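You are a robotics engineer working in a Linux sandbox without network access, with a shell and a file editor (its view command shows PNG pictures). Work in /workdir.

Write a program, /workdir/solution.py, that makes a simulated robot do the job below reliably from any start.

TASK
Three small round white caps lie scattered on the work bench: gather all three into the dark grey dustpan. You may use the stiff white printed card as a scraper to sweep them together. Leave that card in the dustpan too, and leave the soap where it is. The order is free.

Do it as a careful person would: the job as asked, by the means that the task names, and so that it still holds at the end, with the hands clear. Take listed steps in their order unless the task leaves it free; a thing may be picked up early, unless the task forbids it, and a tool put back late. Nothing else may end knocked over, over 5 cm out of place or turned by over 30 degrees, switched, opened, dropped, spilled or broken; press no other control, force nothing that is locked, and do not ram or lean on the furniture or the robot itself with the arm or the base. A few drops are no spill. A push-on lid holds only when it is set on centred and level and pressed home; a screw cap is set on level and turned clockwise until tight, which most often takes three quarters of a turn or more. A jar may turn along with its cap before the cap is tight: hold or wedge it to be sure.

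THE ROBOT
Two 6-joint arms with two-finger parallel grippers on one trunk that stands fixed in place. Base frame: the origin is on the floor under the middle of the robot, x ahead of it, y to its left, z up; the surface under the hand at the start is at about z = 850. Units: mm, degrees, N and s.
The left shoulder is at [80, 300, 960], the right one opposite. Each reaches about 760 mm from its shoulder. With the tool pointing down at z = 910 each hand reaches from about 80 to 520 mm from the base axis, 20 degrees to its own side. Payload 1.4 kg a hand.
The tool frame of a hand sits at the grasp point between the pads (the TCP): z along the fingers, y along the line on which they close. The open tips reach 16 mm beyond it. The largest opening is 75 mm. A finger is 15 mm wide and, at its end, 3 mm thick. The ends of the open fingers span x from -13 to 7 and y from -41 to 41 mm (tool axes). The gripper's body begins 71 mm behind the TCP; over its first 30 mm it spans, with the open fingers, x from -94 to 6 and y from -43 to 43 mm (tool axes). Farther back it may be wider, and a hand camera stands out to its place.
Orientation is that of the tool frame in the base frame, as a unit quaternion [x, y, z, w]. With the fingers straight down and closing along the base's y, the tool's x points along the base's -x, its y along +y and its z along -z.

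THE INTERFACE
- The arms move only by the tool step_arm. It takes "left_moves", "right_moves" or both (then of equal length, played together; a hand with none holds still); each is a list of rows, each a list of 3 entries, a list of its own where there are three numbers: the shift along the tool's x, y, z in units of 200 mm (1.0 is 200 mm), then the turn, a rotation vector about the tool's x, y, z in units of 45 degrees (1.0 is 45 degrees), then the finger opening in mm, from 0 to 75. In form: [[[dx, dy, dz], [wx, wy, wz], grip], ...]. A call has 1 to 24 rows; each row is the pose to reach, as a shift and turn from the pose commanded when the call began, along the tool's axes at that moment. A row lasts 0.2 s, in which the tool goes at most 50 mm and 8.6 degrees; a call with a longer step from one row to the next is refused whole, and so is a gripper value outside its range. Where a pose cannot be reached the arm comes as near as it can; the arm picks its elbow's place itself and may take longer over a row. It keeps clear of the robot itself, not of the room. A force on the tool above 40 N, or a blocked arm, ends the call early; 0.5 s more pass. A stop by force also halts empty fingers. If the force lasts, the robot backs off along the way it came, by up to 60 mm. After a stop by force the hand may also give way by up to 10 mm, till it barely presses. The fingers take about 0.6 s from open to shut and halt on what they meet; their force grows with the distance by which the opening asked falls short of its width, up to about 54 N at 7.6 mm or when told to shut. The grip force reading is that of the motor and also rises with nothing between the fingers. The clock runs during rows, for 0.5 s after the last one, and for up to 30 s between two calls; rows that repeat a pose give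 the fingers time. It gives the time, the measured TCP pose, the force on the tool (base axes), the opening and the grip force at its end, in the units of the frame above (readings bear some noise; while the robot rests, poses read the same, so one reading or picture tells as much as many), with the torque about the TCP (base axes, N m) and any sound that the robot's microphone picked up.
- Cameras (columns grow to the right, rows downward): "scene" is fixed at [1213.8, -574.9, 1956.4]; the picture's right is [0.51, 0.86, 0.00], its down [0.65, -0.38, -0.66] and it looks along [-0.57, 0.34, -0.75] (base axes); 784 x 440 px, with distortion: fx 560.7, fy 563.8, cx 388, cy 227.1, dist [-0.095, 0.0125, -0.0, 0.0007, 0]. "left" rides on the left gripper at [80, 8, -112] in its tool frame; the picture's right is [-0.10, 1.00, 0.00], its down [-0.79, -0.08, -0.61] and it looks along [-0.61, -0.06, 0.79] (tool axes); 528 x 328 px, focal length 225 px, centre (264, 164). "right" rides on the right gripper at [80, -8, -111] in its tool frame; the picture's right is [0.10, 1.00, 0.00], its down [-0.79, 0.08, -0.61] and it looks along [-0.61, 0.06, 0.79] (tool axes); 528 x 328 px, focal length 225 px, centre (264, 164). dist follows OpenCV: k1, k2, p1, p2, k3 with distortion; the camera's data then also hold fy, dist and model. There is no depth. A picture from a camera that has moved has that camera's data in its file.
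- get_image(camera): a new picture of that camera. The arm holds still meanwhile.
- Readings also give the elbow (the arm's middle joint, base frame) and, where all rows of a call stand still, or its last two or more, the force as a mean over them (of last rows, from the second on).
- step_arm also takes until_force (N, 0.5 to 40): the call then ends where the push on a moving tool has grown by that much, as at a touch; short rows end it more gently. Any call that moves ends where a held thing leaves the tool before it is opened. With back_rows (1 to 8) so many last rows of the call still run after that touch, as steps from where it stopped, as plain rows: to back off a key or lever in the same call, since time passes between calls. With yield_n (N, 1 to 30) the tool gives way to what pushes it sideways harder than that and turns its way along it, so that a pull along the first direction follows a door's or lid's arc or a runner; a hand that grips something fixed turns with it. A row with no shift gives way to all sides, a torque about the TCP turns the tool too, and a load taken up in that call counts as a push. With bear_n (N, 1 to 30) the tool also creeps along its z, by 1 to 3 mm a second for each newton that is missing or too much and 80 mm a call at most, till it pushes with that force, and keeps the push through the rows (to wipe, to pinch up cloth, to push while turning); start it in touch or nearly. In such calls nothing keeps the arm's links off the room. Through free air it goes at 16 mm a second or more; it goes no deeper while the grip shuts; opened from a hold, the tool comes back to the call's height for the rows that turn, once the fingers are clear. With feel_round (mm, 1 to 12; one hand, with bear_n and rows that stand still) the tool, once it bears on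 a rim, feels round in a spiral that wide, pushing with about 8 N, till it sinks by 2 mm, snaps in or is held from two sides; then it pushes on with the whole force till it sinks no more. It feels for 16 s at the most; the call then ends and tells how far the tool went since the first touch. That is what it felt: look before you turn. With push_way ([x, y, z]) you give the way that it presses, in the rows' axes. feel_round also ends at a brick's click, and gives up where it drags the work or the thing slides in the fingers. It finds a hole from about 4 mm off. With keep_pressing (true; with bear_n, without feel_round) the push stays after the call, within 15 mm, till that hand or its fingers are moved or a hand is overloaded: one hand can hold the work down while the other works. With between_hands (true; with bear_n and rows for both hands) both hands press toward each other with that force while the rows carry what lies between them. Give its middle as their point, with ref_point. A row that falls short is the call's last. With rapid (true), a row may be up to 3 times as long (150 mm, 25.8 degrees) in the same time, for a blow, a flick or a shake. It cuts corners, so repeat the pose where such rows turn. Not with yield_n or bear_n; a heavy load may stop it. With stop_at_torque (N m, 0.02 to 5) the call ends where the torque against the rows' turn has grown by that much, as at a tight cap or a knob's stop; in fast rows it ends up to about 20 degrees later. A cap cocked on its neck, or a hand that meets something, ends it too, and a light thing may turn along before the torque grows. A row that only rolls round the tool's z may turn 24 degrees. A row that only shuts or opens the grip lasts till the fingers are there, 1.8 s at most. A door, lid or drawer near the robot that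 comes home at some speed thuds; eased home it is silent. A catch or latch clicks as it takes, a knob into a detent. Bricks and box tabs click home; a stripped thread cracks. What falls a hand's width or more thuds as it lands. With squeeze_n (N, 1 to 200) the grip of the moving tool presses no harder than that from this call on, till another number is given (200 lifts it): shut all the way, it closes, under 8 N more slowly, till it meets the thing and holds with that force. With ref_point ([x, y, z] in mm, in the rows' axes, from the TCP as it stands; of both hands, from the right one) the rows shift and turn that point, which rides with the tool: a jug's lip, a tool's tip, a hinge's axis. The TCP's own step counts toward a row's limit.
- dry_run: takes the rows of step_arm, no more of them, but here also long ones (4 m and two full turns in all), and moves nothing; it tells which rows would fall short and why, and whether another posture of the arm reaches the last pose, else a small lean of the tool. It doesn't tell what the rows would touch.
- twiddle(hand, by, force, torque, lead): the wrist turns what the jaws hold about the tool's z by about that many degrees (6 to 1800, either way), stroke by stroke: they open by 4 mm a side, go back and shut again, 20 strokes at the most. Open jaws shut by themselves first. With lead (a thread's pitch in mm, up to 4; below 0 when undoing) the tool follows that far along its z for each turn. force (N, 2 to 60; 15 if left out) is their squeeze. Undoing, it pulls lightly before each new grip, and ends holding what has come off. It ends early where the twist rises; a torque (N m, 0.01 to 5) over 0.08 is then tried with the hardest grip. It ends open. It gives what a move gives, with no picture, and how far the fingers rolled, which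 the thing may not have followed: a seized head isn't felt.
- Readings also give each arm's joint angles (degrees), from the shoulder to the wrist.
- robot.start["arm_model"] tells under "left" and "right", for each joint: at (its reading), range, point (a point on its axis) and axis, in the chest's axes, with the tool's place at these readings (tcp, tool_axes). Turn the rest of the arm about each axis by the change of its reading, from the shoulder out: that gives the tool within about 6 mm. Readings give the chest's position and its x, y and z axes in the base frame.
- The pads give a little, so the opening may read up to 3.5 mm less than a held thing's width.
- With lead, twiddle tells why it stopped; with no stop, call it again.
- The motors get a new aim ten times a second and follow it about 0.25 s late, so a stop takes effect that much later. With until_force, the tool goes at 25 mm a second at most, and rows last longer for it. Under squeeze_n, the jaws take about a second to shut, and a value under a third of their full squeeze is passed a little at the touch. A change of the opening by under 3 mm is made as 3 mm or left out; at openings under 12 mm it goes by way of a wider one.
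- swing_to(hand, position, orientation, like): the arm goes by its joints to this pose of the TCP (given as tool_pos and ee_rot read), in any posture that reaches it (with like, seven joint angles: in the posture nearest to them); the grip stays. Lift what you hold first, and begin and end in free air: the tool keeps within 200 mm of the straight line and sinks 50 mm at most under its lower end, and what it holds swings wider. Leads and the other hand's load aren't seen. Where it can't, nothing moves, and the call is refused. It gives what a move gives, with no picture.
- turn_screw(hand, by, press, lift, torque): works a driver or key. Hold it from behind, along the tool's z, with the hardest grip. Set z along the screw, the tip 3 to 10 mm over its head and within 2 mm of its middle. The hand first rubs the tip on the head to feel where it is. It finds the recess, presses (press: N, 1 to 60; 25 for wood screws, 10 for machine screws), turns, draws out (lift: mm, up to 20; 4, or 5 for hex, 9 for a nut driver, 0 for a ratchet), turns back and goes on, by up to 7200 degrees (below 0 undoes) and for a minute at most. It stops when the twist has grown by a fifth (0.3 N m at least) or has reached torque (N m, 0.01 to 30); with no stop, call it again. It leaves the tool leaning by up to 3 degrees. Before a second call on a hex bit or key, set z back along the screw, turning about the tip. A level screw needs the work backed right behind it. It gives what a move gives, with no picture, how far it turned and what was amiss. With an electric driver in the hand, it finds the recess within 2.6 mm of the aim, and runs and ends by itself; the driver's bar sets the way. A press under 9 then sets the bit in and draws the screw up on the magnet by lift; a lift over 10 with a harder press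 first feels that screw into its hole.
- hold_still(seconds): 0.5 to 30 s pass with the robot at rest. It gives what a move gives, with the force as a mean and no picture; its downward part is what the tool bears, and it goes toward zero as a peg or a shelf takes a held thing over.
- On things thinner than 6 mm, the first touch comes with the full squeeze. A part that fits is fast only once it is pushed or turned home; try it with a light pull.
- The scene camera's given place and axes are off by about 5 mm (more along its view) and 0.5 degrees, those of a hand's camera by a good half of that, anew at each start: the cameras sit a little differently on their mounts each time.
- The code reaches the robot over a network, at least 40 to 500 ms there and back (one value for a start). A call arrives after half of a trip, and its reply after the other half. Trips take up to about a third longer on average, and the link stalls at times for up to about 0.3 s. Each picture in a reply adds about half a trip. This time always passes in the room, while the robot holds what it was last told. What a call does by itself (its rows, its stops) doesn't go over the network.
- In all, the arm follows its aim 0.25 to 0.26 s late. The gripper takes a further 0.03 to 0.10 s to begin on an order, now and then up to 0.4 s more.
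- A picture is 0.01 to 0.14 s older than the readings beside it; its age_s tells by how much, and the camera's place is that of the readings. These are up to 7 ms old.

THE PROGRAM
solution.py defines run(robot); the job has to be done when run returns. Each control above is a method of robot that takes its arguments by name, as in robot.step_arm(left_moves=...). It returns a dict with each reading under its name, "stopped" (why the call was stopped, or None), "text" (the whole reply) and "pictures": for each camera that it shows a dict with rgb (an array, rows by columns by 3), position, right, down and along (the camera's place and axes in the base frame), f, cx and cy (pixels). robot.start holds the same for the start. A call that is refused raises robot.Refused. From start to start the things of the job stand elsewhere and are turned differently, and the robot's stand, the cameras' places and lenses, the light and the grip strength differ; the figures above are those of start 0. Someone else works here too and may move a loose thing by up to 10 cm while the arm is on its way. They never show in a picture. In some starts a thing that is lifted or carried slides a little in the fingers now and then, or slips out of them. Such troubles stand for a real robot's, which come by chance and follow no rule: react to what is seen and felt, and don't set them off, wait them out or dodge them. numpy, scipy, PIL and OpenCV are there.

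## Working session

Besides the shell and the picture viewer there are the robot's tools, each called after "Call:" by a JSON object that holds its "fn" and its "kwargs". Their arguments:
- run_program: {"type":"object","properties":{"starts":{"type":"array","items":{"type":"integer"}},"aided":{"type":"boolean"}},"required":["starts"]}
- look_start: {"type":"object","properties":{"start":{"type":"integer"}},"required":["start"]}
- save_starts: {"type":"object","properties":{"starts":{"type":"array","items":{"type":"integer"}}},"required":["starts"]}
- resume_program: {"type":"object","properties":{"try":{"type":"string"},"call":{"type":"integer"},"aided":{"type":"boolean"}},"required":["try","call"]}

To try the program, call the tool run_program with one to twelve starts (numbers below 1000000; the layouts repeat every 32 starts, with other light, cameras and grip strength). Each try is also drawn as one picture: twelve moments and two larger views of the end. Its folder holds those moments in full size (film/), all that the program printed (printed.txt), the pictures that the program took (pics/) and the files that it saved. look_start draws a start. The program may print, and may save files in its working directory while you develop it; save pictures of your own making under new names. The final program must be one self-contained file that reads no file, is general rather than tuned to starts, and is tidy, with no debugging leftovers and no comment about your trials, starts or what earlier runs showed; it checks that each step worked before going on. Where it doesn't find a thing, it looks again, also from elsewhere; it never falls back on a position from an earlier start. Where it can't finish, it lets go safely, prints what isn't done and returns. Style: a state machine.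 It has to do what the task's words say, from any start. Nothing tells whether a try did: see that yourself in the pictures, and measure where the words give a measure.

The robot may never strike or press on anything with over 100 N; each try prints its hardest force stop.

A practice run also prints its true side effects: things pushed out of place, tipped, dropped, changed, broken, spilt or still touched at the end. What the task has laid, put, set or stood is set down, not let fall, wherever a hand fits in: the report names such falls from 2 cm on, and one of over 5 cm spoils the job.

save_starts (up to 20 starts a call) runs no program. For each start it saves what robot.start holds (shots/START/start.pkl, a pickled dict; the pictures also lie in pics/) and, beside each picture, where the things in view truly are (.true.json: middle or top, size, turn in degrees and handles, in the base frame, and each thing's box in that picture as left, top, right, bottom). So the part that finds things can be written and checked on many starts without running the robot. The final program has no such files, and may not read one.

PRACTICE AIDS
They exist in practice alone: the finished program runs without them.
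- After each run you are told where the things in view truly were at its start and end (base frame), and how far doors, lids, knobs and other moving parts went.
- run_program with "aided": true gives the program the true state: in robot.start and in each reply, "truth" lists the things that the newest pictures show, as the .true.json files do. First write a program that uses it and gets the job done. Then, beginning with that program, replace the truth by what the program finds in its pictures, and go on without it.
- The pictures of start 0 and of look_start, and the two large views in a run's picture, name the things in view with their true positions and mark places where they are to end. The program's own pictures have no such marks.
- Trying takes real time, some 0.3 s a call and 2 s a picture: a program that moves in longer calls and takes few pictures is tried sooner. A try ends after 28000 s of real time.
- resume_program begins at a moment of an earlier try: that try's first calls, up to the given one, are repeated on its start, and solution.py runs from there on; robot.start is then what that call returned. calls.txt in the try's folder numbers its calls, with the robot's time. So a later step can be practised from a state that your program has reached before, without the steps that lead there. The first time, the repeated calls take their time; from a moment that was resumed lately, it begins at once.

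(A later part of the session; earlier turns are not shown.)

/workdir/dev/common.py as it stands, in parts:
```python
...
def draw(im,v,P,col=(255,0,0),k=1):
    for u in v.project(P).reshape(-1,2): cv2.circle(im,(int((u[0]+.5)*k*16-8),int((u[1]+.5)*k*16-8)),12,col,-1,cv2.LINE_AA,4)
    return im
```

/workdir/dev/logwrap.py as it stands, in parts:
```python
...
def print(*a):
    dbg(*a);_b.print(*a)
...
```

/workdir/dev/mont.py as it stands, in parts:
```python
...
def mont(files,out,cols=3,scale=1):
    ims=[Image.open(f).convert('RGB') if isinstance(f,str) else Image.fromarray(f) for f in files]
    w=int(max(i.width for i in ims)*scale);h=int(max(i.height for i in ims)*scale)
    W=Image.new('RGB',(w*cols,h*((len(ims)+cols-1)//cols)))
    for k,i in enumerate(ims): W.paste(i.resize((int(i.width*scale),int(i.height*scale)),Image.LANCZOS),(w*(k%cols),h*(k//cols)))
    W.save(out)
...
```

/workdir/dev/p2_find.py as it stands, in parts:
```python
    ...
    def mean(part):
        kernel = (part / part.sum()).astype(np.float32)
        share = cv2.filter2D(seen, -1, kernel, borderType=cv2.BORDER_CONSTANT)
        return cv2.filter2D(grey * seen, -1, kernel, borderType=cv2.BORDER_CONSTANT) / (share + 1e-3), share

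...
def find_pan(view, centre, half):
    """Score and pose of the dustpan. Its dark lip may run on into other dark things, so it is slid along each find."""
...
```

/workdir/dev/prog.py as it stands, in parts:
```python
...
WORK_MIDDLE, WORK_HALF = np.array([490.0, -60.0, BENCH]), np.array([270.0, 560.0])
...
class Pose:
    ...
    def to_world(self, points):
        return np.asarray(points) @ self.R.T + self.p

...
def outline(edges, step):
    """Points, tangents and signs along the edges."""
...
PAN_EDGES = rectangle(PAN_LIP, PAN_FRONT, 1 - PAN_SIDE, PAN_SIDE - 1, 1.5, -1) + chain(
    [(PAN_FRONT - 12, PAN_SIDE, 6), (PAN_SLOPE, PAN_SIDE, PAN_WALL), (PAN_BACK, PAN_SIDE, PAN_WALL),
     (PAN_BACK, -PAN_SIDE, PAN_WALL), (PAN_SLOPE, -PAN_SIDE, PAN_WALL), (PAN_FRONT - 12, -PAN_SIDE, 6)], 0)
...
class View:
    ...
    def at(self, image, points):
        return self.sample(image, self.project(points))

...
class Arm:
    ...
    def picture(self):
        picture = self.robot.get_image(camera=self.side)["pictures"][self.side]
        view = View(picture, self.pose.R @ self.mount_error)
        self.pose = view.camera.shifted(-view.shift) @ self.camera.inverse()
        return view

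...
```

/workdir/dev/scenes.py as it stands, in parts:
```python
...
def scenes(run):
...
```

```bash
cd /workdir/dev; cat p4_job.py logwrap.py
```

```text
# ---------------------------------------------------------------- the job

SURE, LIKELY, REMEMBERED = 0.6, 0.35, 0.4
LOOKOUTS = [np.array([x, y, BENCH]) for y in (-330, -40, 250) for x in (400, 570)]
MOST_SETBACKS, MOST_SEARCHES, MOST_STEPS = 10, 2, 200


def in_pan(pan, point):
    x, y, _ = pan.to_local(point)
    return PAN_BACK < x < PAN_LIP and abs(y) < PAN_SIDE


class Job:
    """A state machine: each state is a method that returns the next one. Places are in the scene camera's frame."""

    def __init__(self, robot):
        self.robot = robot
        self.left, self.right = Arm(robot, "left"), Arm(robot, "right")
        self.arm = self.right
        self.view = self.survey = self.pan = self.card = None
        self.front = np.inf
        # [score, foot] of what may be caps; where caps were set down; where a close look found none.
        self.finds, self.stowed, self.relayed, self.misses = [], [], [], []
        self.lookouts, self.snags = [], []
        # The load: "card" or "cap", its pose in the tool, how it was taken, and the way it has come, as the arm reads it.
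        self.load, self.held, self.how, self.way = None, None, None, []
        self.setbacks = self.searches = 0

    def run(self):
        state = self.prepare
        for _ in range(MOST_STEPS):
            if state is None or self.setbacks > MOST_SETBACKS:
                break
            dbg('STATE', state.__name__)
            try:
                state = state()
            except (Interrupted, self.robot.Refused) as reason:
                print(f"{state.__name__}: {reason}")
                self.setbacks += 1
                state = self.recover
        self.finish()

    # ------------------------------------------------------------ what is known

    def scene(self):
        view = View(self.robot.get_image(camera="scene")["pictures"]["scene"])
        view.wipe(view.open, self.left.solids() + self.right.solids(), 1)
        return view

    def take_in(self, view, centre, half):
        """Adds what a view shows round `centre` to what is known."""
        if self.pan is None:
            score, pan = find_pan(view, centre, half)
            dbg(f'pan {score:.2f}', pan and pan.p, pan and pan.yaw)
            self.pan = pan if score > SURE else None
        if self.pan is not None and self.card is None:
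            score, card = find_card(view, centre + PAN_FLOOR / 2 * UP, half)
            if card is not None and not in_pan(self.pan, card.p):
                raised = find_card(view, centre + SOAP_H * UP, half)
                if raised[0] > score - 0.2 and soap_shows(view, raised[1]):
                    score, card = raised
            dbg(f'card {score:.2f}', card and card.p, card and card.yaw)
            self.card = card if score > 0.5 else None
        found = find_caps(view, centre, half)
        dbg('caps', [(round(float(s), 2), f[:2].round().tolist()) for s, f in found if s > .3])
        self.add_finds((score - 0.15 * sum(apart(foot, miss) < 20 for miss in self.misses), foot) for score, foot in found)

    def add_finds(self, found):
        """Finds from different views at one place make each other surer."""
        earlier = list(self.finds)
        for score, foot in found:
            if score > LIKELY:
                same = min(earlier, key=lambda find: apart(find[1], foot), default=None)
                if same is not None and apart(same[1], foot) < 35:
                    same[0] += (1 - same[0]) * score
                    earlier = [find for find in earlier if find is not same]
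                else:
                    self.finds.append([score, foot])

    def caps(self, inside, least=SURE):
        """Feet of the caps in or outside the pan."""
        return [foot for score, foot in ranked(self.finds)[:CAPS] if score >= least and in_pan(self.pan, foot) == inside]

    def caps_in_pan(self):
        return self.caps(True) + [self.pan.to_world(local) for local in self.stowed]

    def card_on_soap(self):
        return self.card is not None and self.card.p[2] > BENCH + SOAP_H / 2

    def obstacles(self, but=None):
        solids = [self.pan.to_world(s) for s in PAN_SOLIDS]
        solids += [CAP_SOLID + foot for foot in self.caps(False) + self.caps_in_pan() if foot is not but]
        if self.card_on_soap() and self.card is not but:
            solids += [self.card.to_world(s) for s in (CARD_SOLID, SOAP_SOLID)]
        return Obstacles(np.vstack([surface(solids, 7), self.survey.clutter]), self.snags)

    def pan_has_moved(self, view):
        """Checks the pan's place, and follows it with what lies in it."""
        score, pan = find_pan(view, self.pan.p, 300)
        dbg(f'pan check {score:.2f} {pan_likeness(view, self.pan):.2f}', pan and pan.p - self.pan.p)
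        if score < max(SURE, pan_likeness(view, self.pan) + 0.1) or apart(pan.p, self.pan.p) < 10:
            return False
        change = pan @ self.pan.inverse()
        self.finds = [[score, change.to_world(foot) if in_pan(self.pan, foot) else foot] for score, foot in self.finds]
        if self.card is not None and in_pan(self.pan, self.card.p):
            self.card = change @ self.card
        self.pan = pan
        return True

    def pan_spots(self):
        """(cost, foot) of places for a cap in the pan: well inside it, off the card and away from other caps."""
        spots, others = [], self.caps_in_pan()
        for local in grid([-5, 0, PAN_FLOOR], (51, 85), 17).reshape(-1, 3):
            foot = self.pan.to_world(local)
            wall = min(local[0] - PAN_BACK, PAN_LIP - 8 - local[0], PAN_SIDE - abs(local[1])) - CAP_R
            cap = min([apart(foot, other) for other in others], default=np.inf) - 2 * CAP_R
            card = ROOMY if self.card is None else (np.abs(self.card.to_local(foot)[:2]) - CARD_HALF).max() - CAP_R
            if cap > 10:
                spots.append((crowding(wall) + crowding(cap) + 0.4 * crowding(max(card + 8, 0)), foot))
        return sorted(spots, key=lambda spot: spot[0])[:25]

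    def relay_spots(self, foot):
        """(cost, foot) of free places on the bench that both arms reach."""
        places, free = self.survey.places[::3, ::3].reshape(-1, 3), self.survey.free[::3, ::3].ravel()
        stretch = np.maximum(apart(places, self.right.pivots[0]), apart(places, self.left.pivots[0]))
        cost = 0.15 * np.maximum(stretch - 470, 0) + 0.6 * np.maximum(52 - free, 0) + 0.02 * apart(places, foot)
        return [(cost[i], places[i]) for i in np.argsort(cost + 1e3 * (free < 30))[:12] if free[i] >= 30]

    # ------------------------------------------------------------ shared moves

    def use(self, arm):
        (self.left if arm is self.right else self.right).park()
        self.arm = arm
        return arm

    def carry(self, route):
        route = [pose.shifted(self.arm.offset) for pose in route]
        self.way += trace([self.arm.aim] + route, 25)
        self.arm.move(route[0], step=12)
        self.arm.move(*route[1:], step=25)

    def lower(self, rest, press):
        """Sets the load down, and checks that the hand has got there."""
        arm = self.arm
        rest = rest.shifted(arm.offset)
        arm.move(rest.shifted(18 * UP), step=12)
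        arm.reach(rest.shifted(-press * UP), step=6)
        dbg('down', arm.pose.p - rest.p, 'width', arm.width)
        if apart(arm.pose.p, rest.p) > 14 or arm.pose.p[2] > rest.p[2] + 14:
            raise Interrupted("something is in the way")

    def let_go(self):
        arm, load, self.load = self.arm, self.load, None
        if load == "card":
            arm.set_grip(12, 20, 28, 36, 44, 52, CARD_RELEASE)
            arm.move(arm.aim.shifted(-30 * arm.aim.R[:, 2] * (1, 1, 0) + 4 * UP), step=6)
        else:
            arm.set_grip(38, 44, CAP_RELEASE)
            arm.move(arm.aim.backed(20).shifted(16 * UP), arm.aim.backed(70).shifted(16 * UP), step=15)

    def card_in_hand(self, view):
        """Score of the card in the fingers, and by how much the scene camera sees it off its place there."""
        expected = (self.arm.pose @ self.held).shifted(-self.arm.offset)
        score, seen = view.fit(CARD_EDGES, expected, (15, 15, 1, 2, 2, 6), (10, 6, 3, 1.5), least=0.5)
        dbg(f'held {score:.2f}', seen.p - expected.p, np.degrees(rotation_vector(seen.R @ expected.R.T)))
        return score, seen.p - expected.p

    def still_holds(self):
        if self.load == "card":
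            view = self.scene()
            lying = best_of(find_card(view, WORK_MIDDLE + z * UP, WORK_HALF) for z in (0, SOAP_H))[0]
            return lying < 0.5 or self.card_in_hand(view)[0] > lying - 0.2
        self.arm.set_grip(0, 0)
        return self.arm.width > CAP_H / 2

    # ------------------------------------------------------------ states

    def prepare(self):
        for arm in (self.right, self.left):
            self.arm = arm
            arm.park()
            arm.calibrate()
            dbg('mount', arm.mount_error)
        return self.look_round

    def look_round(self):
        for arm in (self.right, self.left):
            arm.park()
        self.view, self.pan, self.card, self.finds = self.scene(), None, None, []
        self.take_in(self.view, WORK_MIDDLE, WORK_HALF)
        stowed = [] if self.pan is None else [self.pan.to_world(local) for local in self.stowed]
        self.add_finds((REMEMBERED, foot) for foot in stowed + self.relayed)
        self.lookouts = [foot for score, foot in ranked(self.finds) if score < SURE][:3] + LOOKOUTS
        return self.decide

    def search(self):
        if not self.lookouts:
            self.searches += 1
            return self.look_round if self.searches < MOST_SEARCHES else None
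        target = self.lookouts.pop(0)
        arm = self.use(self.right if target[1] < 20 else self.left)
        self.take_in(arm.overlook(target), target * (1, 1, 0) + BENCH * UP, (200, 300))
        return self.decide

    def decide(self):
        if self.pan is None or (self.card is None and self.lookouts):
            return self.search
        loose = self.caps(False)
        known = [self.pan.to_world(s) for s in (PAN_HULL, PAN_SOLIDS[2])] + [CAP_SOLID + foot for foot in loose]
        if self.card_on_soap():
            known += [self.card.to_world(s) for s in (CARD_SOLID, SOAP_SOLID)]
        self.front = min([self.front, self.pan.p[0]] + [foot[0] - 5 for foot in loose])
        self.survey = Survey(self.view, known, self.front)
        if self.card_on_soap():
            return self.take_card
        if loose:
            return self.take_cap
        return self.search if len(self.caps(True)) < CAPS or self.card is None else None

    def take_card(self):
        arm = self.use(self.right)
        how = self.how = plan_card_grasp(arm, self.obstacles(but=self.card), self.card)
        dbg('how', how)
        card = self.card.shifted(arm.offset)

        def sight(half):
            score, seen = find_card_close(arm.look(), Pose(card.p, yawed(card.yaw)), half)
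            dbg(f'sight {score:.2f}', seen.p, np.degrees(rotation_vector(seen.R @ self.card.R.T)), 'err', arm.pose.to_local(card_grasp(seen, *how).p))
            if score < 0.6:
                raise Interrupted("the card is not where it was")
            return seen

        arm.go_over(card_stations(card_grasp(card, *how))[0], 75)
        card = sight(48)
        if arm.shifts_offset(card.p, self.card.p):
            return self.look_round
        arm.move(card_stations(card_grasp(card, *how))[1], grip=CARD_OPEN)
        card = sight(16)
        grasp = card_grasp(card, *how)
        arm.reach(grasp.shifted(-20 * grasp.R[:, 2] * (1, 1, 0)), step=10)
        for attempt in range(5):
            arm.reach(grasp, step=6, run_up=12 * (attempt > 0))
            card = sight(8)
            grasp = card_grasp(card, *how)
            error = np.abs(arm.pose.to_local(grasp.p))
            if (error < (15, 7, 3)).all():
                break
        if (error > (25, 10, 6)).any():
            raise Interrupted("the fingers do not get to the card")
        arm.shifts_offset(card.p, self.card.p)
        self.load, self.held, self.way = "card", card_in_tool(arm.pose, card, *how), [arm.pose]
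        arm.set_grip(30, 22, 14, 6, 0, 0, squeeze_n=200)
        arm.move(arm.aim.shifted(40 * UP), step=10)
        score = find_card_close(arm.look(), card, 8)[0]
        dbg(f'left behind {score:.2f}')
        if score > 0.7:
            self.load = None
            raise Interrupted("the card has stayed on the soap")
        return self.lay_card

    def lay_card(self):
        arm = self.arm

        def pan_has_moved(view):
            view.wipe(view.open, [(arm.pose @ self.held).to_world(CARD_SOLID) - arm.offset], 5)
            return self.pan_has_moved(view)

        pan_has_moved(self.scene())
        obstacles = self.obstacles()
        rest = plan_card_rest(arm, obstacles, self.pan, self.caps_in_pan(), self.held, self.how[-1])
        dbg('rest', self.pan.to_local(rest.p), rest.R[:, 2], 'held', self.held.p)
        hand = Hand(0, self.held.to_world(surface([CARD_SOLID])))
        self.carry(plan_route(arm, obstacles, hand, arm.aim.shifted(-arm.offset), rest, (55, 75, 95)))
        view = self.scene()
        score, off = self.card_in_hand(view)
        if pan_has_moved(view):
            return self.lay_card
        if score > SURE:
            arm.offset = arm.offset - off * (1, 1, 0)
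        elif not self.still_holds():
            raise Interrupted("the card is not in the fingers")
        self.lower(rest, 2)
        self.let_go()
        return self.look_round

    def take_cap(self):
        foot = min(self.caps(False), key=lambda foot: apart(foot, self.right.pivots[0]))
        obstacles = self.obstacles(but=foot)
        direct = plan_cap(self.right, obstacles, foot, self.pan_spots())
        relayed = plan_cap(self.left, obstacles, foot, self.relay_spots(foot))
        near = apart(foot, self.right.pivots[0]) < 560
        arm = self.use(self.right if direct[0] < np.inf and (near or direct[0] < relayed[0] + 5) else self.left)
        cost, heading, tilt = direct if arm is self.right else relayed
        dbg('plan', arm.side, np.array(direct, float), np.array(relayed, float))
        if cost == np.inf:
            self.misses.append(foot)
            raise Interrupted("a cap is out of reach")

        def sight(near, half, depth):
            score, found = find_cap_close(arm.look(), near, half, depth)
            dbg(f'sight {score:.2f}', found, 'err', arm.pose.to_local(cap_grasp(found, heading, tilt).p))
            if score < 0.4:
                self.misses.append(foot)
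                raise Interrupted("no cap where one seemed to be")
            return found

        arm.go_over(cap_grasp(foot + arm.offset, heading, tilt).backed(CAP_HOVER), CAP_OPEN)
        seen = sight(foot + arm.offset, 50, 25)
        if arm.shifts_offset(seen, foot):
            return self.look_round
        arm.move(cap_grasp(seen, heading, tilt).backed(36), step=15)
        seen = close = sight(seen, 20, 15)
        for attempt in range(4):
            arm.reach(cap_grasp(seen, heading, tilt), step=8, run_up=20 * (attempt > 0))
            seen = sight(close, 12, 3)
            error = np.abs((cap_grasp(seen, heading, tilt).p - arm.pose.p) @ yawed(heading))
            if (error < (4, 8, 3.5)).all():
                break
        if (error > (8, 13, 8)).any():
            raise Interrupted("the fingers do not get to the cap")
        arm.shifts_offset(seen, foot)
        self.held, self.how, self.way = Pose(arm.pose.to_local(seen) * (1, 0, 1)), (foot, tilt), [arm.pose]
        arm.set_grip(0, 0, squeeze_n=25)
        dbg('width', arm.width)
        if abs(arm.width - 2 * CAP_R) > 6:
            raise Interrupted("the cap is not between the fingers")
        self.load = "cap"
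        self.relayed = [place for place in self.relayed if apart(place, foot) > 35]
        self.finds = [find for find in self.finds if find[1] is not foot]
        return self.set_cap

    def set_cap(self):
        arm, (origin, tilt) = self.arm, self.how
        stowing = arm is self.right
        if stowing:
            self.pan_has_moved(self.scene())
        obstacles = self.obstacles()
        place = plan_cap_pose(arm, obstacles, self.pan_spots() if stowing else self.relay_spots(origin), tilt, CAP_RELEASE)[1]
        if place is None:
            raise Interrupted("no place for the cap is within reach")
        foot, R = place[0], tool_axes(place[1], tilt)
        rest = Pose(foot - R @ self.held.p, R)
        hand = Hand(2 * CAP_R, self.held.p + surface([CAP_SOLID]) @ R)
        gates = self.pan.to_world([(PAN_FRONT + 20, y, 0) for y in (-70, 0, 70)]) if stowing else ()
        route = plan_route(arm, obstacles, hand, arm.pose.shifted(-arm.offset), rest, (26, 48, 70, 90), gates)
        dbg('spot', foot, self.pan.to_local(foot), place[1], 'lift', route[2].p[2] - rest.p[2])
        self.carry(route)
        if stowing and self.pan_has_moved(self.scene()):
            return self.set_cap
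        if arm.width < CAP_H / 2:
            raise Interrupted("the cap has slipped out")
        self.lower(rest, 3)
        self.let_go()
        score, seen = find_cap_close(arm.look(), foot + arm.offset, 20, 13)
        dbg(f'set {score:.2f}', seen - foot - arm.offset)
        if score > 0.4:
            self.misses = [miss for miss in self.misses if apart(miss, foot) > 40]
            if stowing:
                self.stowed.append(self.pan.to_local(foot))
            else:
                self.relayed.append(foot)
        return self.look_round

    def recover(self):
        arm = self.arm
        self.snags.append(arm.aim.shifted(-arm.offset))
        if self.load and self.still_holds():
            return self.put_back
        self.load = None
        if arm.aim.p[2] < BENCH + 90:
            arm.set_grip(*[max(arm.grip, CAP_RELEASE)] * 3)
            arm.move(arm.aim.backed(45), step=12)
        return self.look_round

    def put_back(self):
        """Returns the load by the way that it came."""
        arm = self.arm
        here = int(np.argmin([np.linalg.norm(pose.p - arm.pose.p) for pose in self.way]))
        arm.move(*self.way[here:0:-1], self.way[0].shifted(15 * UP), step=25)
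        arm.reach(self.way[0], step=6)
        self.let_go()
        return self.look_round

    def finish(self):
        try:
            if self.load:
                self.put_back()
            for arm in (self.right, self.left):
                arm.park()
        except (Interrupted, self.robot.Refused) as reason:
            print(f"Not done: the hands are not clear ({reason}).")
        if self.pan is None:
            print("Not done: the dustpan was not found.")
            return
        missing = CAPS - len(self.caps(True))
        card_in = self.card is not None and in_pan(self.pan, self.card.p)
        if missing:
            print(f"Not done: {missing} of the caps not seen in the dustpan.")
        if not card_in:
            print("Not done: the card was not seen in the dustpan.")
        if card_in and not missing:
            print("Done: the three caps and the card lie in the dustpan.")


def run(robot):
    Job(robot).run()


import pickle as _pk, builtins as _b
np.set_printoptions(precision=1,suppress=True,linewidth=170)
_L=[None]
def dbg(*a):
    with open('dbg.txt','a') as f:_b.print(f'[{len(_L[0].log)-1}]',*a,file=f)
def print(*a):
    dbg(*a);_b.print(*a)
class _Log:
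    def __init__(s,r):
        s._r=r;s.start=r.start;s.Refused=r.Refused;s.log=[('start',{},r.start)]
    def __getattr__(s,n):
        def f(**k):
            d=getattr(s._r,n)(**k);s.log.append((n,k,d));return d
        return f
_run=run
def run(robot):
    r=_L[0]=_Log(robot)
    try: _run(r)
    finally: _pk.dump(r.log,open('log.pkl','wb'))
```

```bash
cd /workdir; ls runs | tail -30; cat runs/012_start21/dbg.txt | cut -c1-200 | head -150
```

```text
008_start8
009_start10
009_start11
009_start13
009_start15
009_start4
009_start6
009_start7
009_start9
010_start12
010_start14
010_start16
010_start17
010_start18
010_start24
011_start1003
011_start14
011_start2005
011_start3010
012_start20
012_start21
012_start22
012_start23
012_start25
012_start26
012_start27
012_start28
012_start29
012_start30
012_start31
[0] STATE prepare
[3] mount [-0.4  0.4 -0.7]
[6] mount [ 0.8  2.5 -0.4]
[6] STATE look_round
[7] pan 0.98 [ 409.8 -259.1  850. ] 89.542801798704
[7] card 0.91 [504.6  76.2 914. ] 89.29264765196129
[7] caps [(0.8, [365.0, 70.0]), (0.77, [388.0, 188.0]), (0.48, [608.0, -415.0]), (0.47, [515.0, 218.0]), (0.37, [605.0, -390.0])]
[7] STATE decide
[7] STATE take_card
[7] how (3, 0, 6, -90)
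[10] sight 0.86 [492.7  86.4 917. ] [ 7.5  0.3 -1.9] err [-9.7 20.6 83.7]
[12] sight 0.89 [491.9  84.3 917.4] [ 8.  -0.7  0.7] err [ 4.9  0.5 42.9]
[15] sight 0.34 [495.9  80.  915.6] [ 4.1 -1.5  0.3] err [ 1.7 -3.1  5.8]
[15] take_card: the card is not where it was
[15] STATE recover
[17] STATE look_round
[20] pan 0.98 [ 409.8 -259.   850. ] 89.64533496385125
[20] card 0.91 [504.6  76.2 914. ] 89.2263715434163
[20] caps [(0.85, [362.0, 70.0]), (0.77, [388.0, 188.0]), (0.5, [515.0, 218.0]), (0.47, [608.0, -415.0]), (0.34, [605.0, -390.0])]
[20] STATE decide
[20] STATE take_card
[20] how (3, 15, -12, 90)
[23] sight 0.97 [494.1  87.3 931.2] [ 7.2  1.  -1. ] err [ 1.2 -4.3 89. ]
[25] sight 0.91 [493.3  82.3 930.9] [7.6 0.4 0.8] err [-10.5  -2.2  43.9]
[28] sight 0.79 [491.1  81.5 932.6] [ 7.1 -0.2  3.1] err [-1.8 -0.7 -1.8]
[31] left behind 0.44
[31] STATE lay_card
[32] pan check 0.98 0.98 [ 0.2 -0.1  0. ]
[32] rest [ 13.5 -34.6  76.8] [ 0.6  0.2 -0.8] held [-0.1 -0.  41.9]
[35] held 0.91 [-14.    9.5   0.1] [-3.9  1.3  2.8]
[35] pan check 0.99 0.67 [-338.3  -58.3    0. ]
[35] STATE lay_card
[36] pan check 0.98 0.98 [-0.1 -0.1  0. ]
[36] lay_card: no place for the card in the pan is within reach
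[36] STATE recover
[37] STATE put_back
[41] STATE look_round
[44] pan 0.98 [ 409.8 -259.   850. ] 89.51863621955906
[44] card 0.92 [506.6  74.3 914. ] 88.3915502145765
[44] caps [(0.85, [362.0, 70.0]), (0.76, [385.0, 188.0]), (0.57, [515.0, 218.0]), (0.48, [608.0, -415.0]), (0.38, [605.0, -390.0])]
[44] STATE decide
[44] STATE take_card
[44] how (3, 15, 6, -90)
[47] sight 0.83 [492.3  87.  921.5] [ 7.2  1.2 -1.6] err [ -7.2  27.2 101.6]
[49] sight 0.82 [494.9  84.2 919.8] [ 7.3  0.5 -1.3] err [ 7.2  4.7 47.2]
[52] sight 0.74 [493.6  81.4 921.6] [ 6.6  0.8 -2.7] err [ 2.2  1.  -2.3]
[55] left behind 0.32
[55] STATE lay_card
[56] pan check 0.98 0.98 [ 0. -0.  0.]
[56] rest [  4.5 -22.   58.7] [ 0.8  0.2 -0.6] held [ 6.2  0.  39.9]
[59] held 0.94 [-2.   3.4 -0.1] [-4.5  1.   3. ]
[59] pan check 1.02 0.79 [-338.3  -57.8    0. ]
[59] STATE lay_card
[60] pan check 0.97 0.98 [ 0.  -0.4  0. ]
[60] lay_card: no place for the card in the pan is within reach
[60] STATE recover
[61] STATE put_back
[65] STATE look_round
[68] pan 0.97 [ 409.7 -259.1  850. ] 89.56505596971712
[68] card 0.92 [509.1  72.8 914. ] 87.21162211736777
[68] caps [(0.78, [388.0, 188.0]), (0.78, [342.0, 65.0]), (0.54, [515.0, 218.0]), (0.45, [608.0, -415.0]), (0.38, [605.0, -390.0])]
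[68] STATE decide
[68] STATE take_card
[68] how (0, 0, 22, 90)
[71] sight 0.92 [505.4  71.9 931.3] [ 2.7  1.9 -1.4] err [ -7.8 -13.5  83.3]
[73] sight 0.87 [495.5  68.6 929.2] [2.5 2.4 1.6] err [ 9.6 -3.6 40. ]
[76] sight 0.87 [494.1  71.1 928.2] [2.3 2.6 2.2] err [-2.2 -0.4  3.6]
[78] sight 0.89 [494.4  71.3 928. ] [2.3 2.6 2.2] err [ 1.2 -0.3  0.4]
[81] left behind 0.31
[81] STATE lay_card
[82] pan check 0.73 0.66 [-2.8 -0.   0. ]
[82] rest [49.9 18.8 81.2] [ 0.8 -0.  -0.6] held [-20.8  -0.   67.9]
[85] held 0.94 [-12.1  -4.   -0.2] [-4.9  2.6  0.1]
[85] pan check 1.04 0.76 [-338.3  -57.4    0. ]
[85] STATE lay_card
[86] pan check 1.01 1.02 [-0.   1.6  0. ]
[86] lay_card: no place for the card in the pan is within reach
[86] STATE recover
[87] STATE put_back
[91] STATE look_round
[94] pan 0.97 [ 409.8 -259.1  850. ] 89.5746709959438
[94] card 0.92 [509.7  74.6 914. ] 85.33329723270693
[94] caps [(0.79, [342.0, 65.0]), (0.77, [385.0, 188.0]), (0.59, [515.0, 218.0]), (0.48, [608.0, -415.0]), (0.35, [608.0, -390.0])]
[94] STATE decide
[94] STATE take_card
[94] how (3, 0, -12, -90)
[97] sight 0.76 [497.1  85.5 913. ] [ 7.6  0.4 -1.8] err [-10.2  30.7 107.2]
[99] sight 0.84 [495.3  78.8 913.4] [ 8.1 -0.4  0.2] err [12.4  2.  44.7]
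[102] sight 0.50 [492.4  61.8 916.2] [ 8.8 -0.7  3.5] err [16.7 -1.9 -1.6]
[102] take_card: the card is not where it was
[102] STATE recover
[104] STATE look_round
[107] pan 0.97 [ 409.8 -259.   850. ] 89.66498928801954
[107] card 0.91 [509.8  74.6 914. ] 85.33455096506287
[107] caps [(0.79, [342.0, 65.0]), (0.78, [358.0, 190.0]), (0.58, [515.0, 218.0]), (0.49, [608.0, -420.0]), (0.34, [608.0, -388.0]), (0.3, [238.0, -280.0])]
[107] STATE decide
[107] STATE take_card
[107] how (0, 0, 22, 90)
[110] sight 0.91 [505.   72.1 932.1] [ 2.7  2.3 -1.4] err [-5.8 -8.1 74.7]
[112] sight 0.88 [495.   67.8 929.6] [2.5 2.5 2.1] err [ 8.5 -4.3 37.6]
[115] sight 0.87 [493.1  70.4 928.5] [2.4 2.6 2.9] err [-1.1 -1.5  4.3]
[117] sight 0.86 [493.5  70.9 928.4] [2.3 2.6 2.8] err [ 0.3 -0.7 -0.1]
[120] left behind 0.37
[120] STATE lay_card
[121] pan check 0.73 0.67 [-3.1 -0.2  0. ]
[121] rest [26.8  8.2 93.2] [ 0.7 -0.  -0.7] held [-21.7  -0.   67.3]
[124] held 0.97 [-13.7  -5.   -0.1] [-5.6  2.9  0.1]
[124] pan check 0.42 0.76 [ 27.2 -23.2  -0. ]
[126] down [3.2 0.9 3. ] width 0.0
[128] STATE look_round
[131] pan 0.99 [ 409.8 -258.9  850. ] 89.75071746297252
[131] card 0.90 [ 441.6 -251.   852. ] 172.9339095079054
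[131] caps [(0.79, [342.0, 65.0]), (0.78, [355.0, 192.0]), (0.57, [515.0, 215.0]), (0.46, [608.0, -415.0]), (0.35, [605.0, -388.0])]
[131] STATE decide
[131] STATE take_cap
[131] plan right [ 0.  52.3 20. ] [  1.7 -39.8  20. ]
[134] sight 0.83 [335.2  81.  856.5] err [ -5.1  11.8 107.4]
[136] sight 0.81 [331.3  79.  856. ] err [ 7.4  3.4 40.8]
[138] sight 0.63 [330.3  75.6 856.6] err [ 3.1 -2.2 -2.1]
[139] width 32.2
[139] STATE set_cap
[140] pan check 0.99 0.99 [ 0.1 -0.2  0. ]
[140] spot [ 341.9 -246.6  854.1] [12. 68.  4.] 10.7754932288636 lift 26.0
[143] pan check 0.96 0.96 [ 0.4 -0.4  0. ]
[145] down [-0.1  0.3 -3.2] width 32.2
[148] set 0.84 [ 3.7  4.1 -4.4]
[148] STATE look_round
[151] pan 0.98 [ 409.9 -259.   850. ] 89.59120258336654
[151] card 0.90 [ 441.5 -251.   852. ] 173.05289936737287
[151] caps [(0.79, [328.0, -235.0]), (0.78, [355.0, 192.0]), (0.58, [515.0, 215.0]), (0.44, [608.0, -415.0]), (0.39, [482.0, -288.0]), (0.38, [608.0, -390.0])]
[151] STATE decide
[151] STATE take_cap
[151] plan left [38.5 59.1 34. ] [  2.7 -20.   20. ]
[154] sight 0.85 [353.4 180.1 850. ] err [ -2.1 -11.6  96.9]
[156] sight 0.89 [351.7 183.7 849.7] err [ 4.6  2.2 38.2]
[158] sight 0.65 [351.8 187.  849.3] err [ 1.2  5.1 -0.4]
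[159] width 31.9
[159] STATE set_cap
[159] spot [352.  60. 850.] [318.6  60.2  -0.2] -39.413220202255836 lift 26.0
[163] down [-0.2  0.5  0. ] width 31.9
[166] set 0.79 [-1.3 -4.6  2.9]
[166] STATE look_round
[169] pan 0.98 [ 409.9 -259.   850. ] 89.58104473751891
[169] card 0.89 [ 441.5 -251.   852. ] 172.92822769564722
[169] caps [(0.81, [355.0, 62.0]), (0.79, [328.0, -235.0]), (0.57, [515.0, 215.0]), (0.46, [608.0, -415.0]), (0.37, [482.0, -288.0]), (0.36, [608.0, -390.0])]
[169] STATE decide
[169] STATE take_cap
[169] plan right [34.2 50.9 12. ] [  1.6 -38.8  20. ]
[172] sight 0.82 [346.   79.9 852.7] err [ -4.1   1.8 103.7]
[174] sight 0.82 [344.6  77.2 853.6] err [ 5.6 -0.5 41.2]
```

```bash
cd /workdir; grep -h "pan check" runs/01[12]*/dbg.txt | awk '{print $4,$5,$6,$7,$8,$9}' | sort -k2,2n | head -50; cat dev/scenes.py dev/hands.py dev/show.py dev/common.py dev/t3.py dev/ev.py
```

```text
0.55 0.28 [222.3 11.6 0. ]
0.49 0.29 [31.3 5.6 -0. ]
0.46 0.33 [28.2 4.6 -0. ]
0.55 0.33 [222.7 7.1 0. ]
0.35 0.35 [-132.3 98. 0. ]
0.50 0.36 [25.4 4. -0. ]
0.56 0.36 [222.3 7.9 0. ]
0.40 0.43 [-208.2 97.9 0. ]
0.49 0.44 [-1.4 -3.5 0.1] 
0.67 0.54 [ 5.7 28.7 -0.
0.61 0.56 [-3.6 -1.1 0. ]
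0.60 0.61 [-0.4 -0.2 -0. ]
0.61 0.61 [-0.2 0.1 -0. ]
0.63 0.61 [-6.8 -0.2 -0. ]
0.64 0.65 [ 5.6 28.9 -0.
0.73 0.66 [-2.8 -0. 0. ]
0.66 0.67 [ 0.2 -0.1 -0.
0.73 0.67 [-3.1 -0.2 0. ]
0.99 0.67 [-338.3 -58.3 0. ]
0.70 0.70 [-417.1 -144.6 0. ]
0.67 0.71 [ 0.3 -1.7 -0.1]
0.71 0.71 [ 4. -0.4 -0.
0.71 0.71 [-0. -0.2 -0. ]
0.74 0.71 [-0.7 -0.1 0. ]
0.71 0.72 [ 0. 0.1 -0.1]
0.71 0.72 [ 0.2 -0.1 -0.
0.71 0.72 [-0.8 -0.1 -0. ]
0.73 0.72 [-0.1 -0.1 -0. ]
0.75 0.72 [-0.8 -0. 0. ]
0.61 0.73 [-343.7 -67.4 0. ]
0.72 0.73 [-0.3 -0.1 -0. ]
0.73 0.73 [-0.5 -0. -0. ]
0.79 0.73 [-3.6 -1. 0. ]
0.48 0.74 [-189.3 86.2 0. ]
0.74 0.74 [ 2.7 -0.4 0.
0.74 0.74 [-0.2 -0.1 -0. ]
0.77 0.74 [-1.5 -0.8 0.1] 
0.42 0.76 [ 27.2 -23.2 -0.
0.77 0.76 [-0. -0.5 -0.1] 
0.77 0.76 [-0.2 0. -0.1] 
0.77 0.76 [-0.2 0.1 -0. ]
0.78 0.76 [-0.1 -0.2 -0. ]
0.80 0.76 [-3.4 -1.2 0. ]
0.81 0.76 [-3.4 -0.9 0. ]
1.04 0.76 [-338.3 -57.4 0. ]
0.77 0.77 [-2.6 -0.9 -0. ]
0.78 0.77 [-0.3 -0.1 -0. ]
0.76 0.78 [-0.7 -0.1 -0.1] 
0.77 0.78 [ 0.1 -0.1 -0.
0.77 0.78 [-0.1 0. -0.1] 
# all scene views of logged runs, masked like the program does
from prog import *
from common import *
class Fake:
    Refused=KeyError
    def __init__(s,start):s.start=start
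def scenes(run):
    L=pickle.load(open(run+'/log.pkl','rb'));r=Fake(L[0][2]);arms=[Arm(r,'left'),Arm(r,'right')]
    for i,(n,k,d) in enumerate(L):
        if 'time_s' in d:
            for a in arms:a.read(d)
        if n=='get_image' and k['camera']=='scene':
            v=View(d['pictures']['scene']);v.wipe(v.open,arms[0].solids()+arms[1].solids(),1)
            yield i,v,{o['name']:o for o in d.get('truth',[])}
# hand views of logged runs, as the program makes them
from prog import *
from common import *
class Fake:
    Refused=KeyError
    def __init__(s,start):s.start=start
    def get_image(s,camera):return s.d
def hands(run):
    L=pickle.load(open(run+'/log.pkl','rb'));r=Fake(L[0][2]);arms={s:Arm(r,s) for s in('left','right')};done=set()
    for i,(n,k,d) in enumerate(L):
        if 'time_s' in d:
            for a in arms.values():a.read(d)
        if n=='get_image' and k['camera']!='scene':
            a=arms[k['camera']];r.d=d
            if a.side not in done:a.calibrate();done.add(a.side);continue
            yield i,a,a.look,{o['name']:o for o in d.get('truth',[])}
def crop(v,foot,k=4,r=55,fits=()):
    u=v.project(foot+10*UP);im=cv2.resize(v.picture['rgb'][...,:3],None,fx=k,fy=k,interpolation=cv2.INTER_CUBIC)
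    for f,c in zip(fits,[(255,0,0),(0,255,0),(0,100,255)]):draw(im,v,cap_outline(f,v.camera.p,64)[0],c,k)
    im=cv2.copyMakeBorder(im,r*k,r*k,r*k,r*k,0);x,y=(u*k).astype(int)
    return im[max(y,0):max(y,0)+2*r*k,max(x,0):max(x,0)+2*r*k].copy()
# python3 show.py run cam(s) first last [cols scale] -> ../m0.png
from common import *
run=sys.argv[1];cams=sys.argv[2].split(',');a,b=int(sys.argv[3]),int(sys.argv[4])
cols=int(sys.argv[5]) if len(sys.argv)>5 else 4;scale=float(sys.argv[6]) if len(sys.argv)>6 else .75
ims=[]
for i,c,p,d,T in pics('/workdir/runs/'+run,cams):
    if a<=i<=b:
        im=np.ascontiguousarray(p['rgb'][...,:3]).copy();cv2.putText(im,str(i),(5,22),0,.8,(255,255,0),2);ims.append(im)
mont(ims,'/workdir/m0.png',cols,scale)
import pickle,json,glob,time,os,sys
from mont import mont
import numpy as np,cv2
np.set_printoptions(precision=1,suppress=True,linewidth=170)
def pics(run,cam=None):
    L=pickle.load(open(run+'/log.pkl','rb'));last=None
    for i,(n,k,d) in enumerate(L):
        if 'time_s' in d:last=d
        for c,p in d.get('pictures',{}).items():
            if cam is None or c in cam: yield i,c,p,last,{o['name']:o for o in d.get('truth',[])}
def draw(im,v,P,col=(255,0,0),k=1):
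    for u in v.project(P).reshape(-1,2): cv2.circle(im,(int((u[0]+.5)*k*16-8),int((u[1]+.5)*k*16-8)),12,col,-1,cv2.LINE_AA,4)
    return im
from scenes import *
for run in sorted(glob.glob('../runs/00[789]*')+glob.glob('../runs/01*')):
    out=[];first=None
    for n,(i,v,T) in enumerate(scenes(run)):
        if n not in(0,1,2,4):continue
        t=time.time();s,p=find_pan(v,WORK_MIDDLE,WORK_HALF);t=time.time()-t
        first=first or p
        o=T.get('dustpan');e=apart(p.p,o['centre']+40*yawed(o['yaw'])[:,0]) if o else -apart(p.p,first.p)
        vis=v.at(v.open,p.to_world(outline(PAN_EDGES,10)[0])).mean()
        out.append(f'{s:.2f} e{e:.0f} v{vis:.2f}')
    print(run[8:],first.p[:2],' | '.join(out),f'{t:.1f}s')
# events: changes in the truth between pictures
from common import *
names=['lime shampoo cap','musk shampoo cap','gummy bottle cap','shelf care card','dustpan','shea soap box']
for run in sys.argv[1:]:
    last={};out=[]
    for i,c,p,d,T in pics(run):
        for n in names:
            if n in T:
                q=np.array(T[n]['centre'])
                if n in last and np.linalg.norm(q-last[n][1])>(1.5 if n in names[4:] else 4):
                    out.append(f"{n.split()[0]}[{last[n][0]}-{i}]{(q-last[n][1]).astype(int).tolist()}"+(f" tilt{T[n]['tilt']}" if T[n].get('tilt',0)>3 else ''))
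                last[n]=(i,q)
    print(os.path.basename(run),'  '.join(out).replace(', ',','))
```

```bash
cd /workdir/dev; cat > t7.py <<'E'
from scenes import *
run='../runs/012_start21'
ims=[]
first=None
for i,v,T in scenes(run):
    if i in (7,35):
        s,p=find_pan(v,first.p if first else WORK_MIDDLE,300 if first else WORK_HALF)
        first=first or p
        print(i,s,p.p,p.yaw,v.at(v.open,p.to_world(outline(PAN_EDGES,10)[0])).mean())
        im=cv2.resize((v.picture['rgb'][...,:3]*(0.6+0.4*v.open[...,None])).astype(np.uint8),None,fx=2,fy=2)
        draw(im,v,p.to_world(outline(PAN_EDGES,10)[0]),(255,0,0),2)
        ims.append(im)
mont(ims,'../m0.png',1,0.8)
E
python3 t7.py
```

```text
7 0.9751952201599733 [ 409.8 -259.1  850. ] 89.542801798704 1.0
35 1.0065994434038528 [  71.5 -317.4  850.1] -0.9669968918623915 0.5953233
```

View /workdir/m0.png

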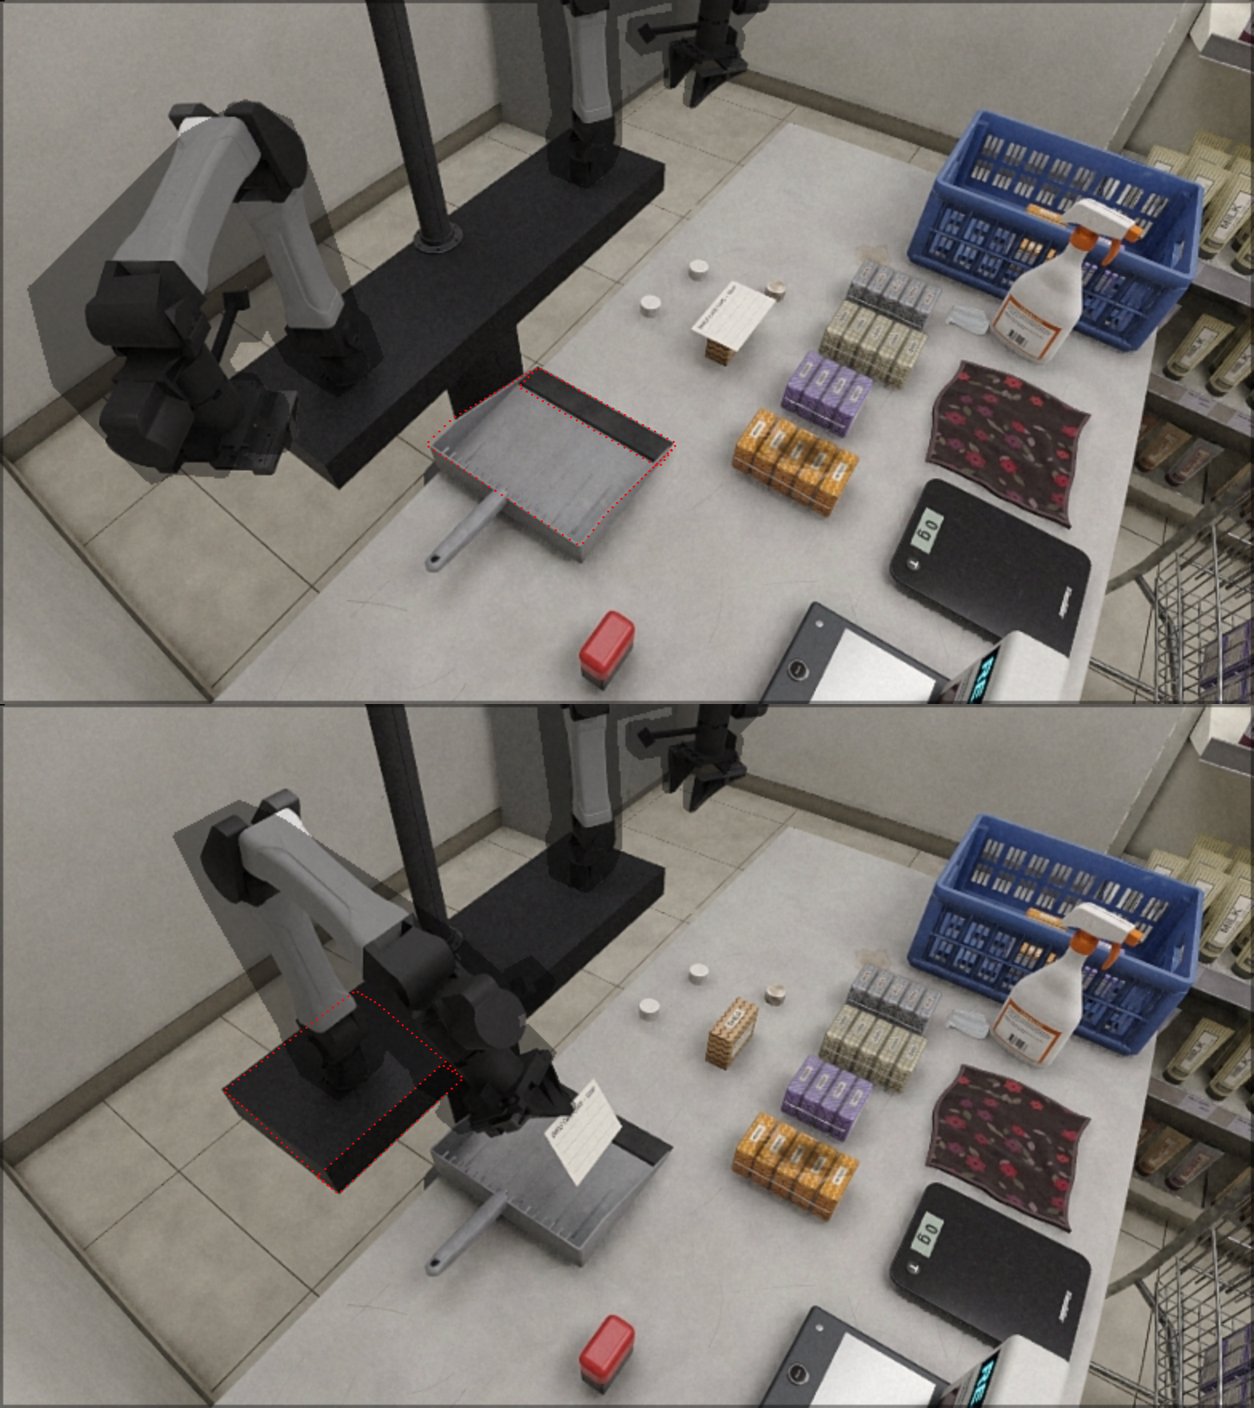

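```bash
cd /workdir; grep -n "" runs/012_start29/dbg.txt | cut -d: -f2- | grep -v "STATE decide" | cut -c1-220 | sed -n 28,130p
```

```text
[36] sight 0.74 [461.2  29.7 850.8] err [1.  1.7 1.4]
[37] width 31.4
[37] STATE set_cap
[38] pan check 0.87 0.91 [ 8.  -0.8  0. ]
[38] spot [ 475.1 -204.1  854. ] [12. 34.  4.] 12.994678108185791 lift 26.0
[41] pan check 0.64 0.65 [ 5.6 28.9 -0. ]
[43] down [0.4 0.5 4. ] width 31.4
[46] set 0.84 [1.1 1.3 0.3]
[46] STATE look_round
[49] pan 0.94 [ 507.6 -219.7  850. ] 83.55796553579964
[49] card 0.81 [ 561.  -219.6  852. ] 85.94502703438674
[49] caps [(0.82, [470.0, -190.0]), (0.8, [480.0, 132.0]), (0.46, [608.0, 162.0]), (0.4, [335.0, 278.0]), (0.39, [752.0, -465.0]), (0.38, [362.0, -190.0]), (0.37, [705.0, 338.0]), (0.37, [332.0, -368.0])]
[49] STATE take_cap
[49] plan left [50.3 45.8 40. ] [  7.6 -21.8  20. ]
[52] sight 0.84 [480.6 138.5 845.5] err [ 2.5  5.9 99.3]
[54] sight 0.91 [480.7 140.9 848.1] err [ 2.5  2.6 38.7]
[56] sight 0.68 [481.6 141.5 848.8] err [-0.3  0.6 -0.8]
[57] width 32.0
[57] STATE set_cap
[57] spot [460.   6. 850.] [219.   72.7  -0.1] -36.32518521866607 lift 26.0
[61] down [ 0.8 -0.2  0.2] width 32.0
[64] set 0.87 [-0.6 -3.2  0.3]
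[64] STATE look_round
[67] pan 0.95 [ 507.6 -219.7  850. ] 83.58358978507508
[67] card 0.81 [ 561.  -219.6  852. ] 85.97357225983085
[67] caps [(0.83, [470.0, -190.0]), (0.83, [460.0, 8.0]), (0.44, [608.0, 162.0]), (0.38, [335.0, 278.0]), (0.36, [752.0, -465.0]), (0.35, [362.0, -190.0]), (0.35, [750.0, -438.0]), (0.34, [332.0, -368.0])]
[67] STATE take_cap
[67] plan right [26.5 37.5 20. ] [ 15.1 -36.2  20. ]
[70] sight 0.86 [466.2  21.8 853.4] err [-9.  -5.  88.5]
[72] sight 0.87 [464.5  20.7 852.7] err [ 4.1 -1.4 42.2]
[74] sight 0.69 [463.9  20.9 851. ] err [2.4 0.4 2. ]
[75] width 32.0
[75] STATE set_cap
[76] pan check 0.86 0.90 [ 8.  -0.9  0. ]
[76] spot [ 422.6 -215.2  853.9] [-5. 85.  4.] -6.852963169521889 lift 48.0
[79] pan check 0.60 0.61 [-0.4 -0.2 -0. ]
[81] down [ 0.8 -0.1 -3.3] width 32.0
[84] set 0.61 [ 7.1  2.7 -3.2]
[84] STATE look_round
[87] pan 0.94 [ 507.4 -219.8  849.9] 83.61416330664612
[87] card 0.81 [ 560.9 -219.7  852. ] 85.9055953017107
[87] caps [(0.8, [470.0, -190.0]), (0.78, [425.0, -202.0]), (0.46, [608.0, 160.0]), (0.39, [335.0, 278.0]), (0.38, [752.0, -465.0]), (0.36, [332.0, -368.0]), (0.36, [362.0, -190.0]), (0.34, [705.0, 338.0])]
[87] STATE search
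[90] caps [(0.66, [605.0, 158.0]), (0.4, [785.0, 255.0])]
[90] STATE take_cap
[90] plan left [inf nan nan] [ 15.  -59.4  34. ]
[93] sight 0.72 [611.5 163.8 849.9] err [ -2.5  -1.6 101.3]
[95] sight 0.69 [611.6 166.3 850.2] err [ 4.1  0.7 40. ]
[97] sight 0.82 [612.6 167.4 849.8] err [ 0.7  1.3 -0.1]
[98] width 31.7
[98] STATE set_cap
[98] spot [460.   6. 850.] [219.1  72.2  -0. ] -36.32518521866607 lift 26.0
[102] down [ 1.6 -1.  -1.7] width 31.7
[105] set 0.70 [-1.4 -3.1 -1.8]
[105] STATE look_round
[108] pan 0.93 [ 507.4 -219.8  849.9] 83.57242133461605
[108] card 0.80 [ 560.9 -219.7  852. ] 85.8930886597834
[108] caps [(0.81, [470.0, -190.0]), (0.8, [422.0, -202.0]), (0.45, [460.0, 8.0]), (0.41, [338.0, 292.0]), (0.38, [752.0, -465.0]), (0.37, [362.0, -190.0]), (0.36, [705.0, 335.0]), (0.35, [292.0, 25.0])]
[108] STATE take_cap
[108] plan right [31.2 37.5 20. ] [ 15.7 -36.2  20. ]
[111] sight 0.76 [468.3  21.6 851.1] err [-7.6 -3.8 92. ]
[113] sight 0.81 [465.5  19.8 852.1] err [ 4.5 -1.7 39.7]
[115] sight 0.84 [464.4  19.4 851.8] err [2.9 0.3 1.5]
[116] width 31.4
[116] STATE set_cap
[117] pan check 0.85 0.90 [ 8.1 -0.8  0. ]
[117] spot [ 559.4 -213.5  854. ] [ 12. -51.   4.] 9.809173788129321 lift 26.0
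[120] pan check 0.67 0.54 [ 5.7 28.7 -0. ]
[120] STATE set_cap
[121] pan check 0.66 0.67 [ 0.2 -0.1 -0. ]
[121] spot [ 461.2 -197.8  853.9] [ 12. -51.   4.] 14.283908523318516 lift 48.0
[124] pan check 0.61 0.61 [-0.2  0.1 -0. ]
[126] down [ 1.  -0.4 12.2] width 31.4
[129] set 0.51 [ 8.1 -2.5  3.9]
[129] STATE look_round
[132] pan 0.92 [ 507.5 -219.6  849.9] 83.46691296175963
[132] card 0.81 [ 560.9 -219.7  852. ] 85.9082991013421
[132] caps [(0.69, [418.0, -205.0]), (0.62, [472.0, -192.0]), (0.39, [338.0, 292.0]), (0.38, [705.0, 338.0]), (0.37, [752.0, -465.0]), (0.34, [362.0, -190.0]), (0.34, [750.0, -438.0]), (0.34, [332.0, -368.0])]
[132] STATE search
[135] caps [(0.62, [477.0, -201.0]), (0.35, [659.0, 44.0])]
[135] STATE search
[139] caps [(0.33, [355.0, 482.0]), (0.32, [288.0, 428.0]), (0.3, [330.0, 292.0])]
[139] STATE search
[142] caps []
[142] STATE search
[146] caps [(0.6, [482.0, -202.0]), (0.44, [428.0, -215.0]), (0.33, [440.0, -282.0])]
[146] STATE search
[149] caps [(0.41, [478.0, -202.0]), (0.33, [720.0, -125.0]), (0.32, [748.0, -110.0])]
[149] STATE search
[152] caps [(0.58, [478.0, -198.0]), (0.45, [452.0, -190.0]), (0.41, [550.0, -265.0]), (0.34, [345.0, 55.0]), (0.31, [300.0, 70.0]), (0.3, [550.0, -175.0])]
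[152] STATE search
[155] caps [(0.4, [720.0, -118.0]), (0.34, [735.0, -152.0]), (0.34, [658.0, 28.0]), (0.31, [378.0, 180.0]), (0.31, [742.0, 18.0])]
[155] STATE search
[159] caps [(0.33, [300.0, 115.0])]
[159] STATE search
[162] caps []
[162] STATE search
[162] STATE look_round
[164] pan 0.93 [ 507.5 -219.6  849.9] 83.40452433219005
[164] card 0.81 [ 560.9 -219.7  852. ] 85.89347901559373
[164] caps [(0.7, [418.0, -202.0]), (0.64, [472.0, -192.0]), (0.4, [362.0, -190.0]), (0.4, [335.0, 278.0]), (0.39, [752.0, -465.0]), (0.37, [750.0, -440.0]), (0.35, [332.0, -368.0]), (0.32, [332.0, 238.0])]
[164] STATE search
[167] caps [(0.58, [488.0, -198.0]), (0.41, [430.0, -210.0]), (0.37, [555.0, -272.0]), (0.33, [370.0, 20.0]), (0.33, [318.0, -290.0]), (0.32, [350.0, -202.0]), (0.31, [295.0, -235.0]), (0.3, [430.0, -285.0])]
```

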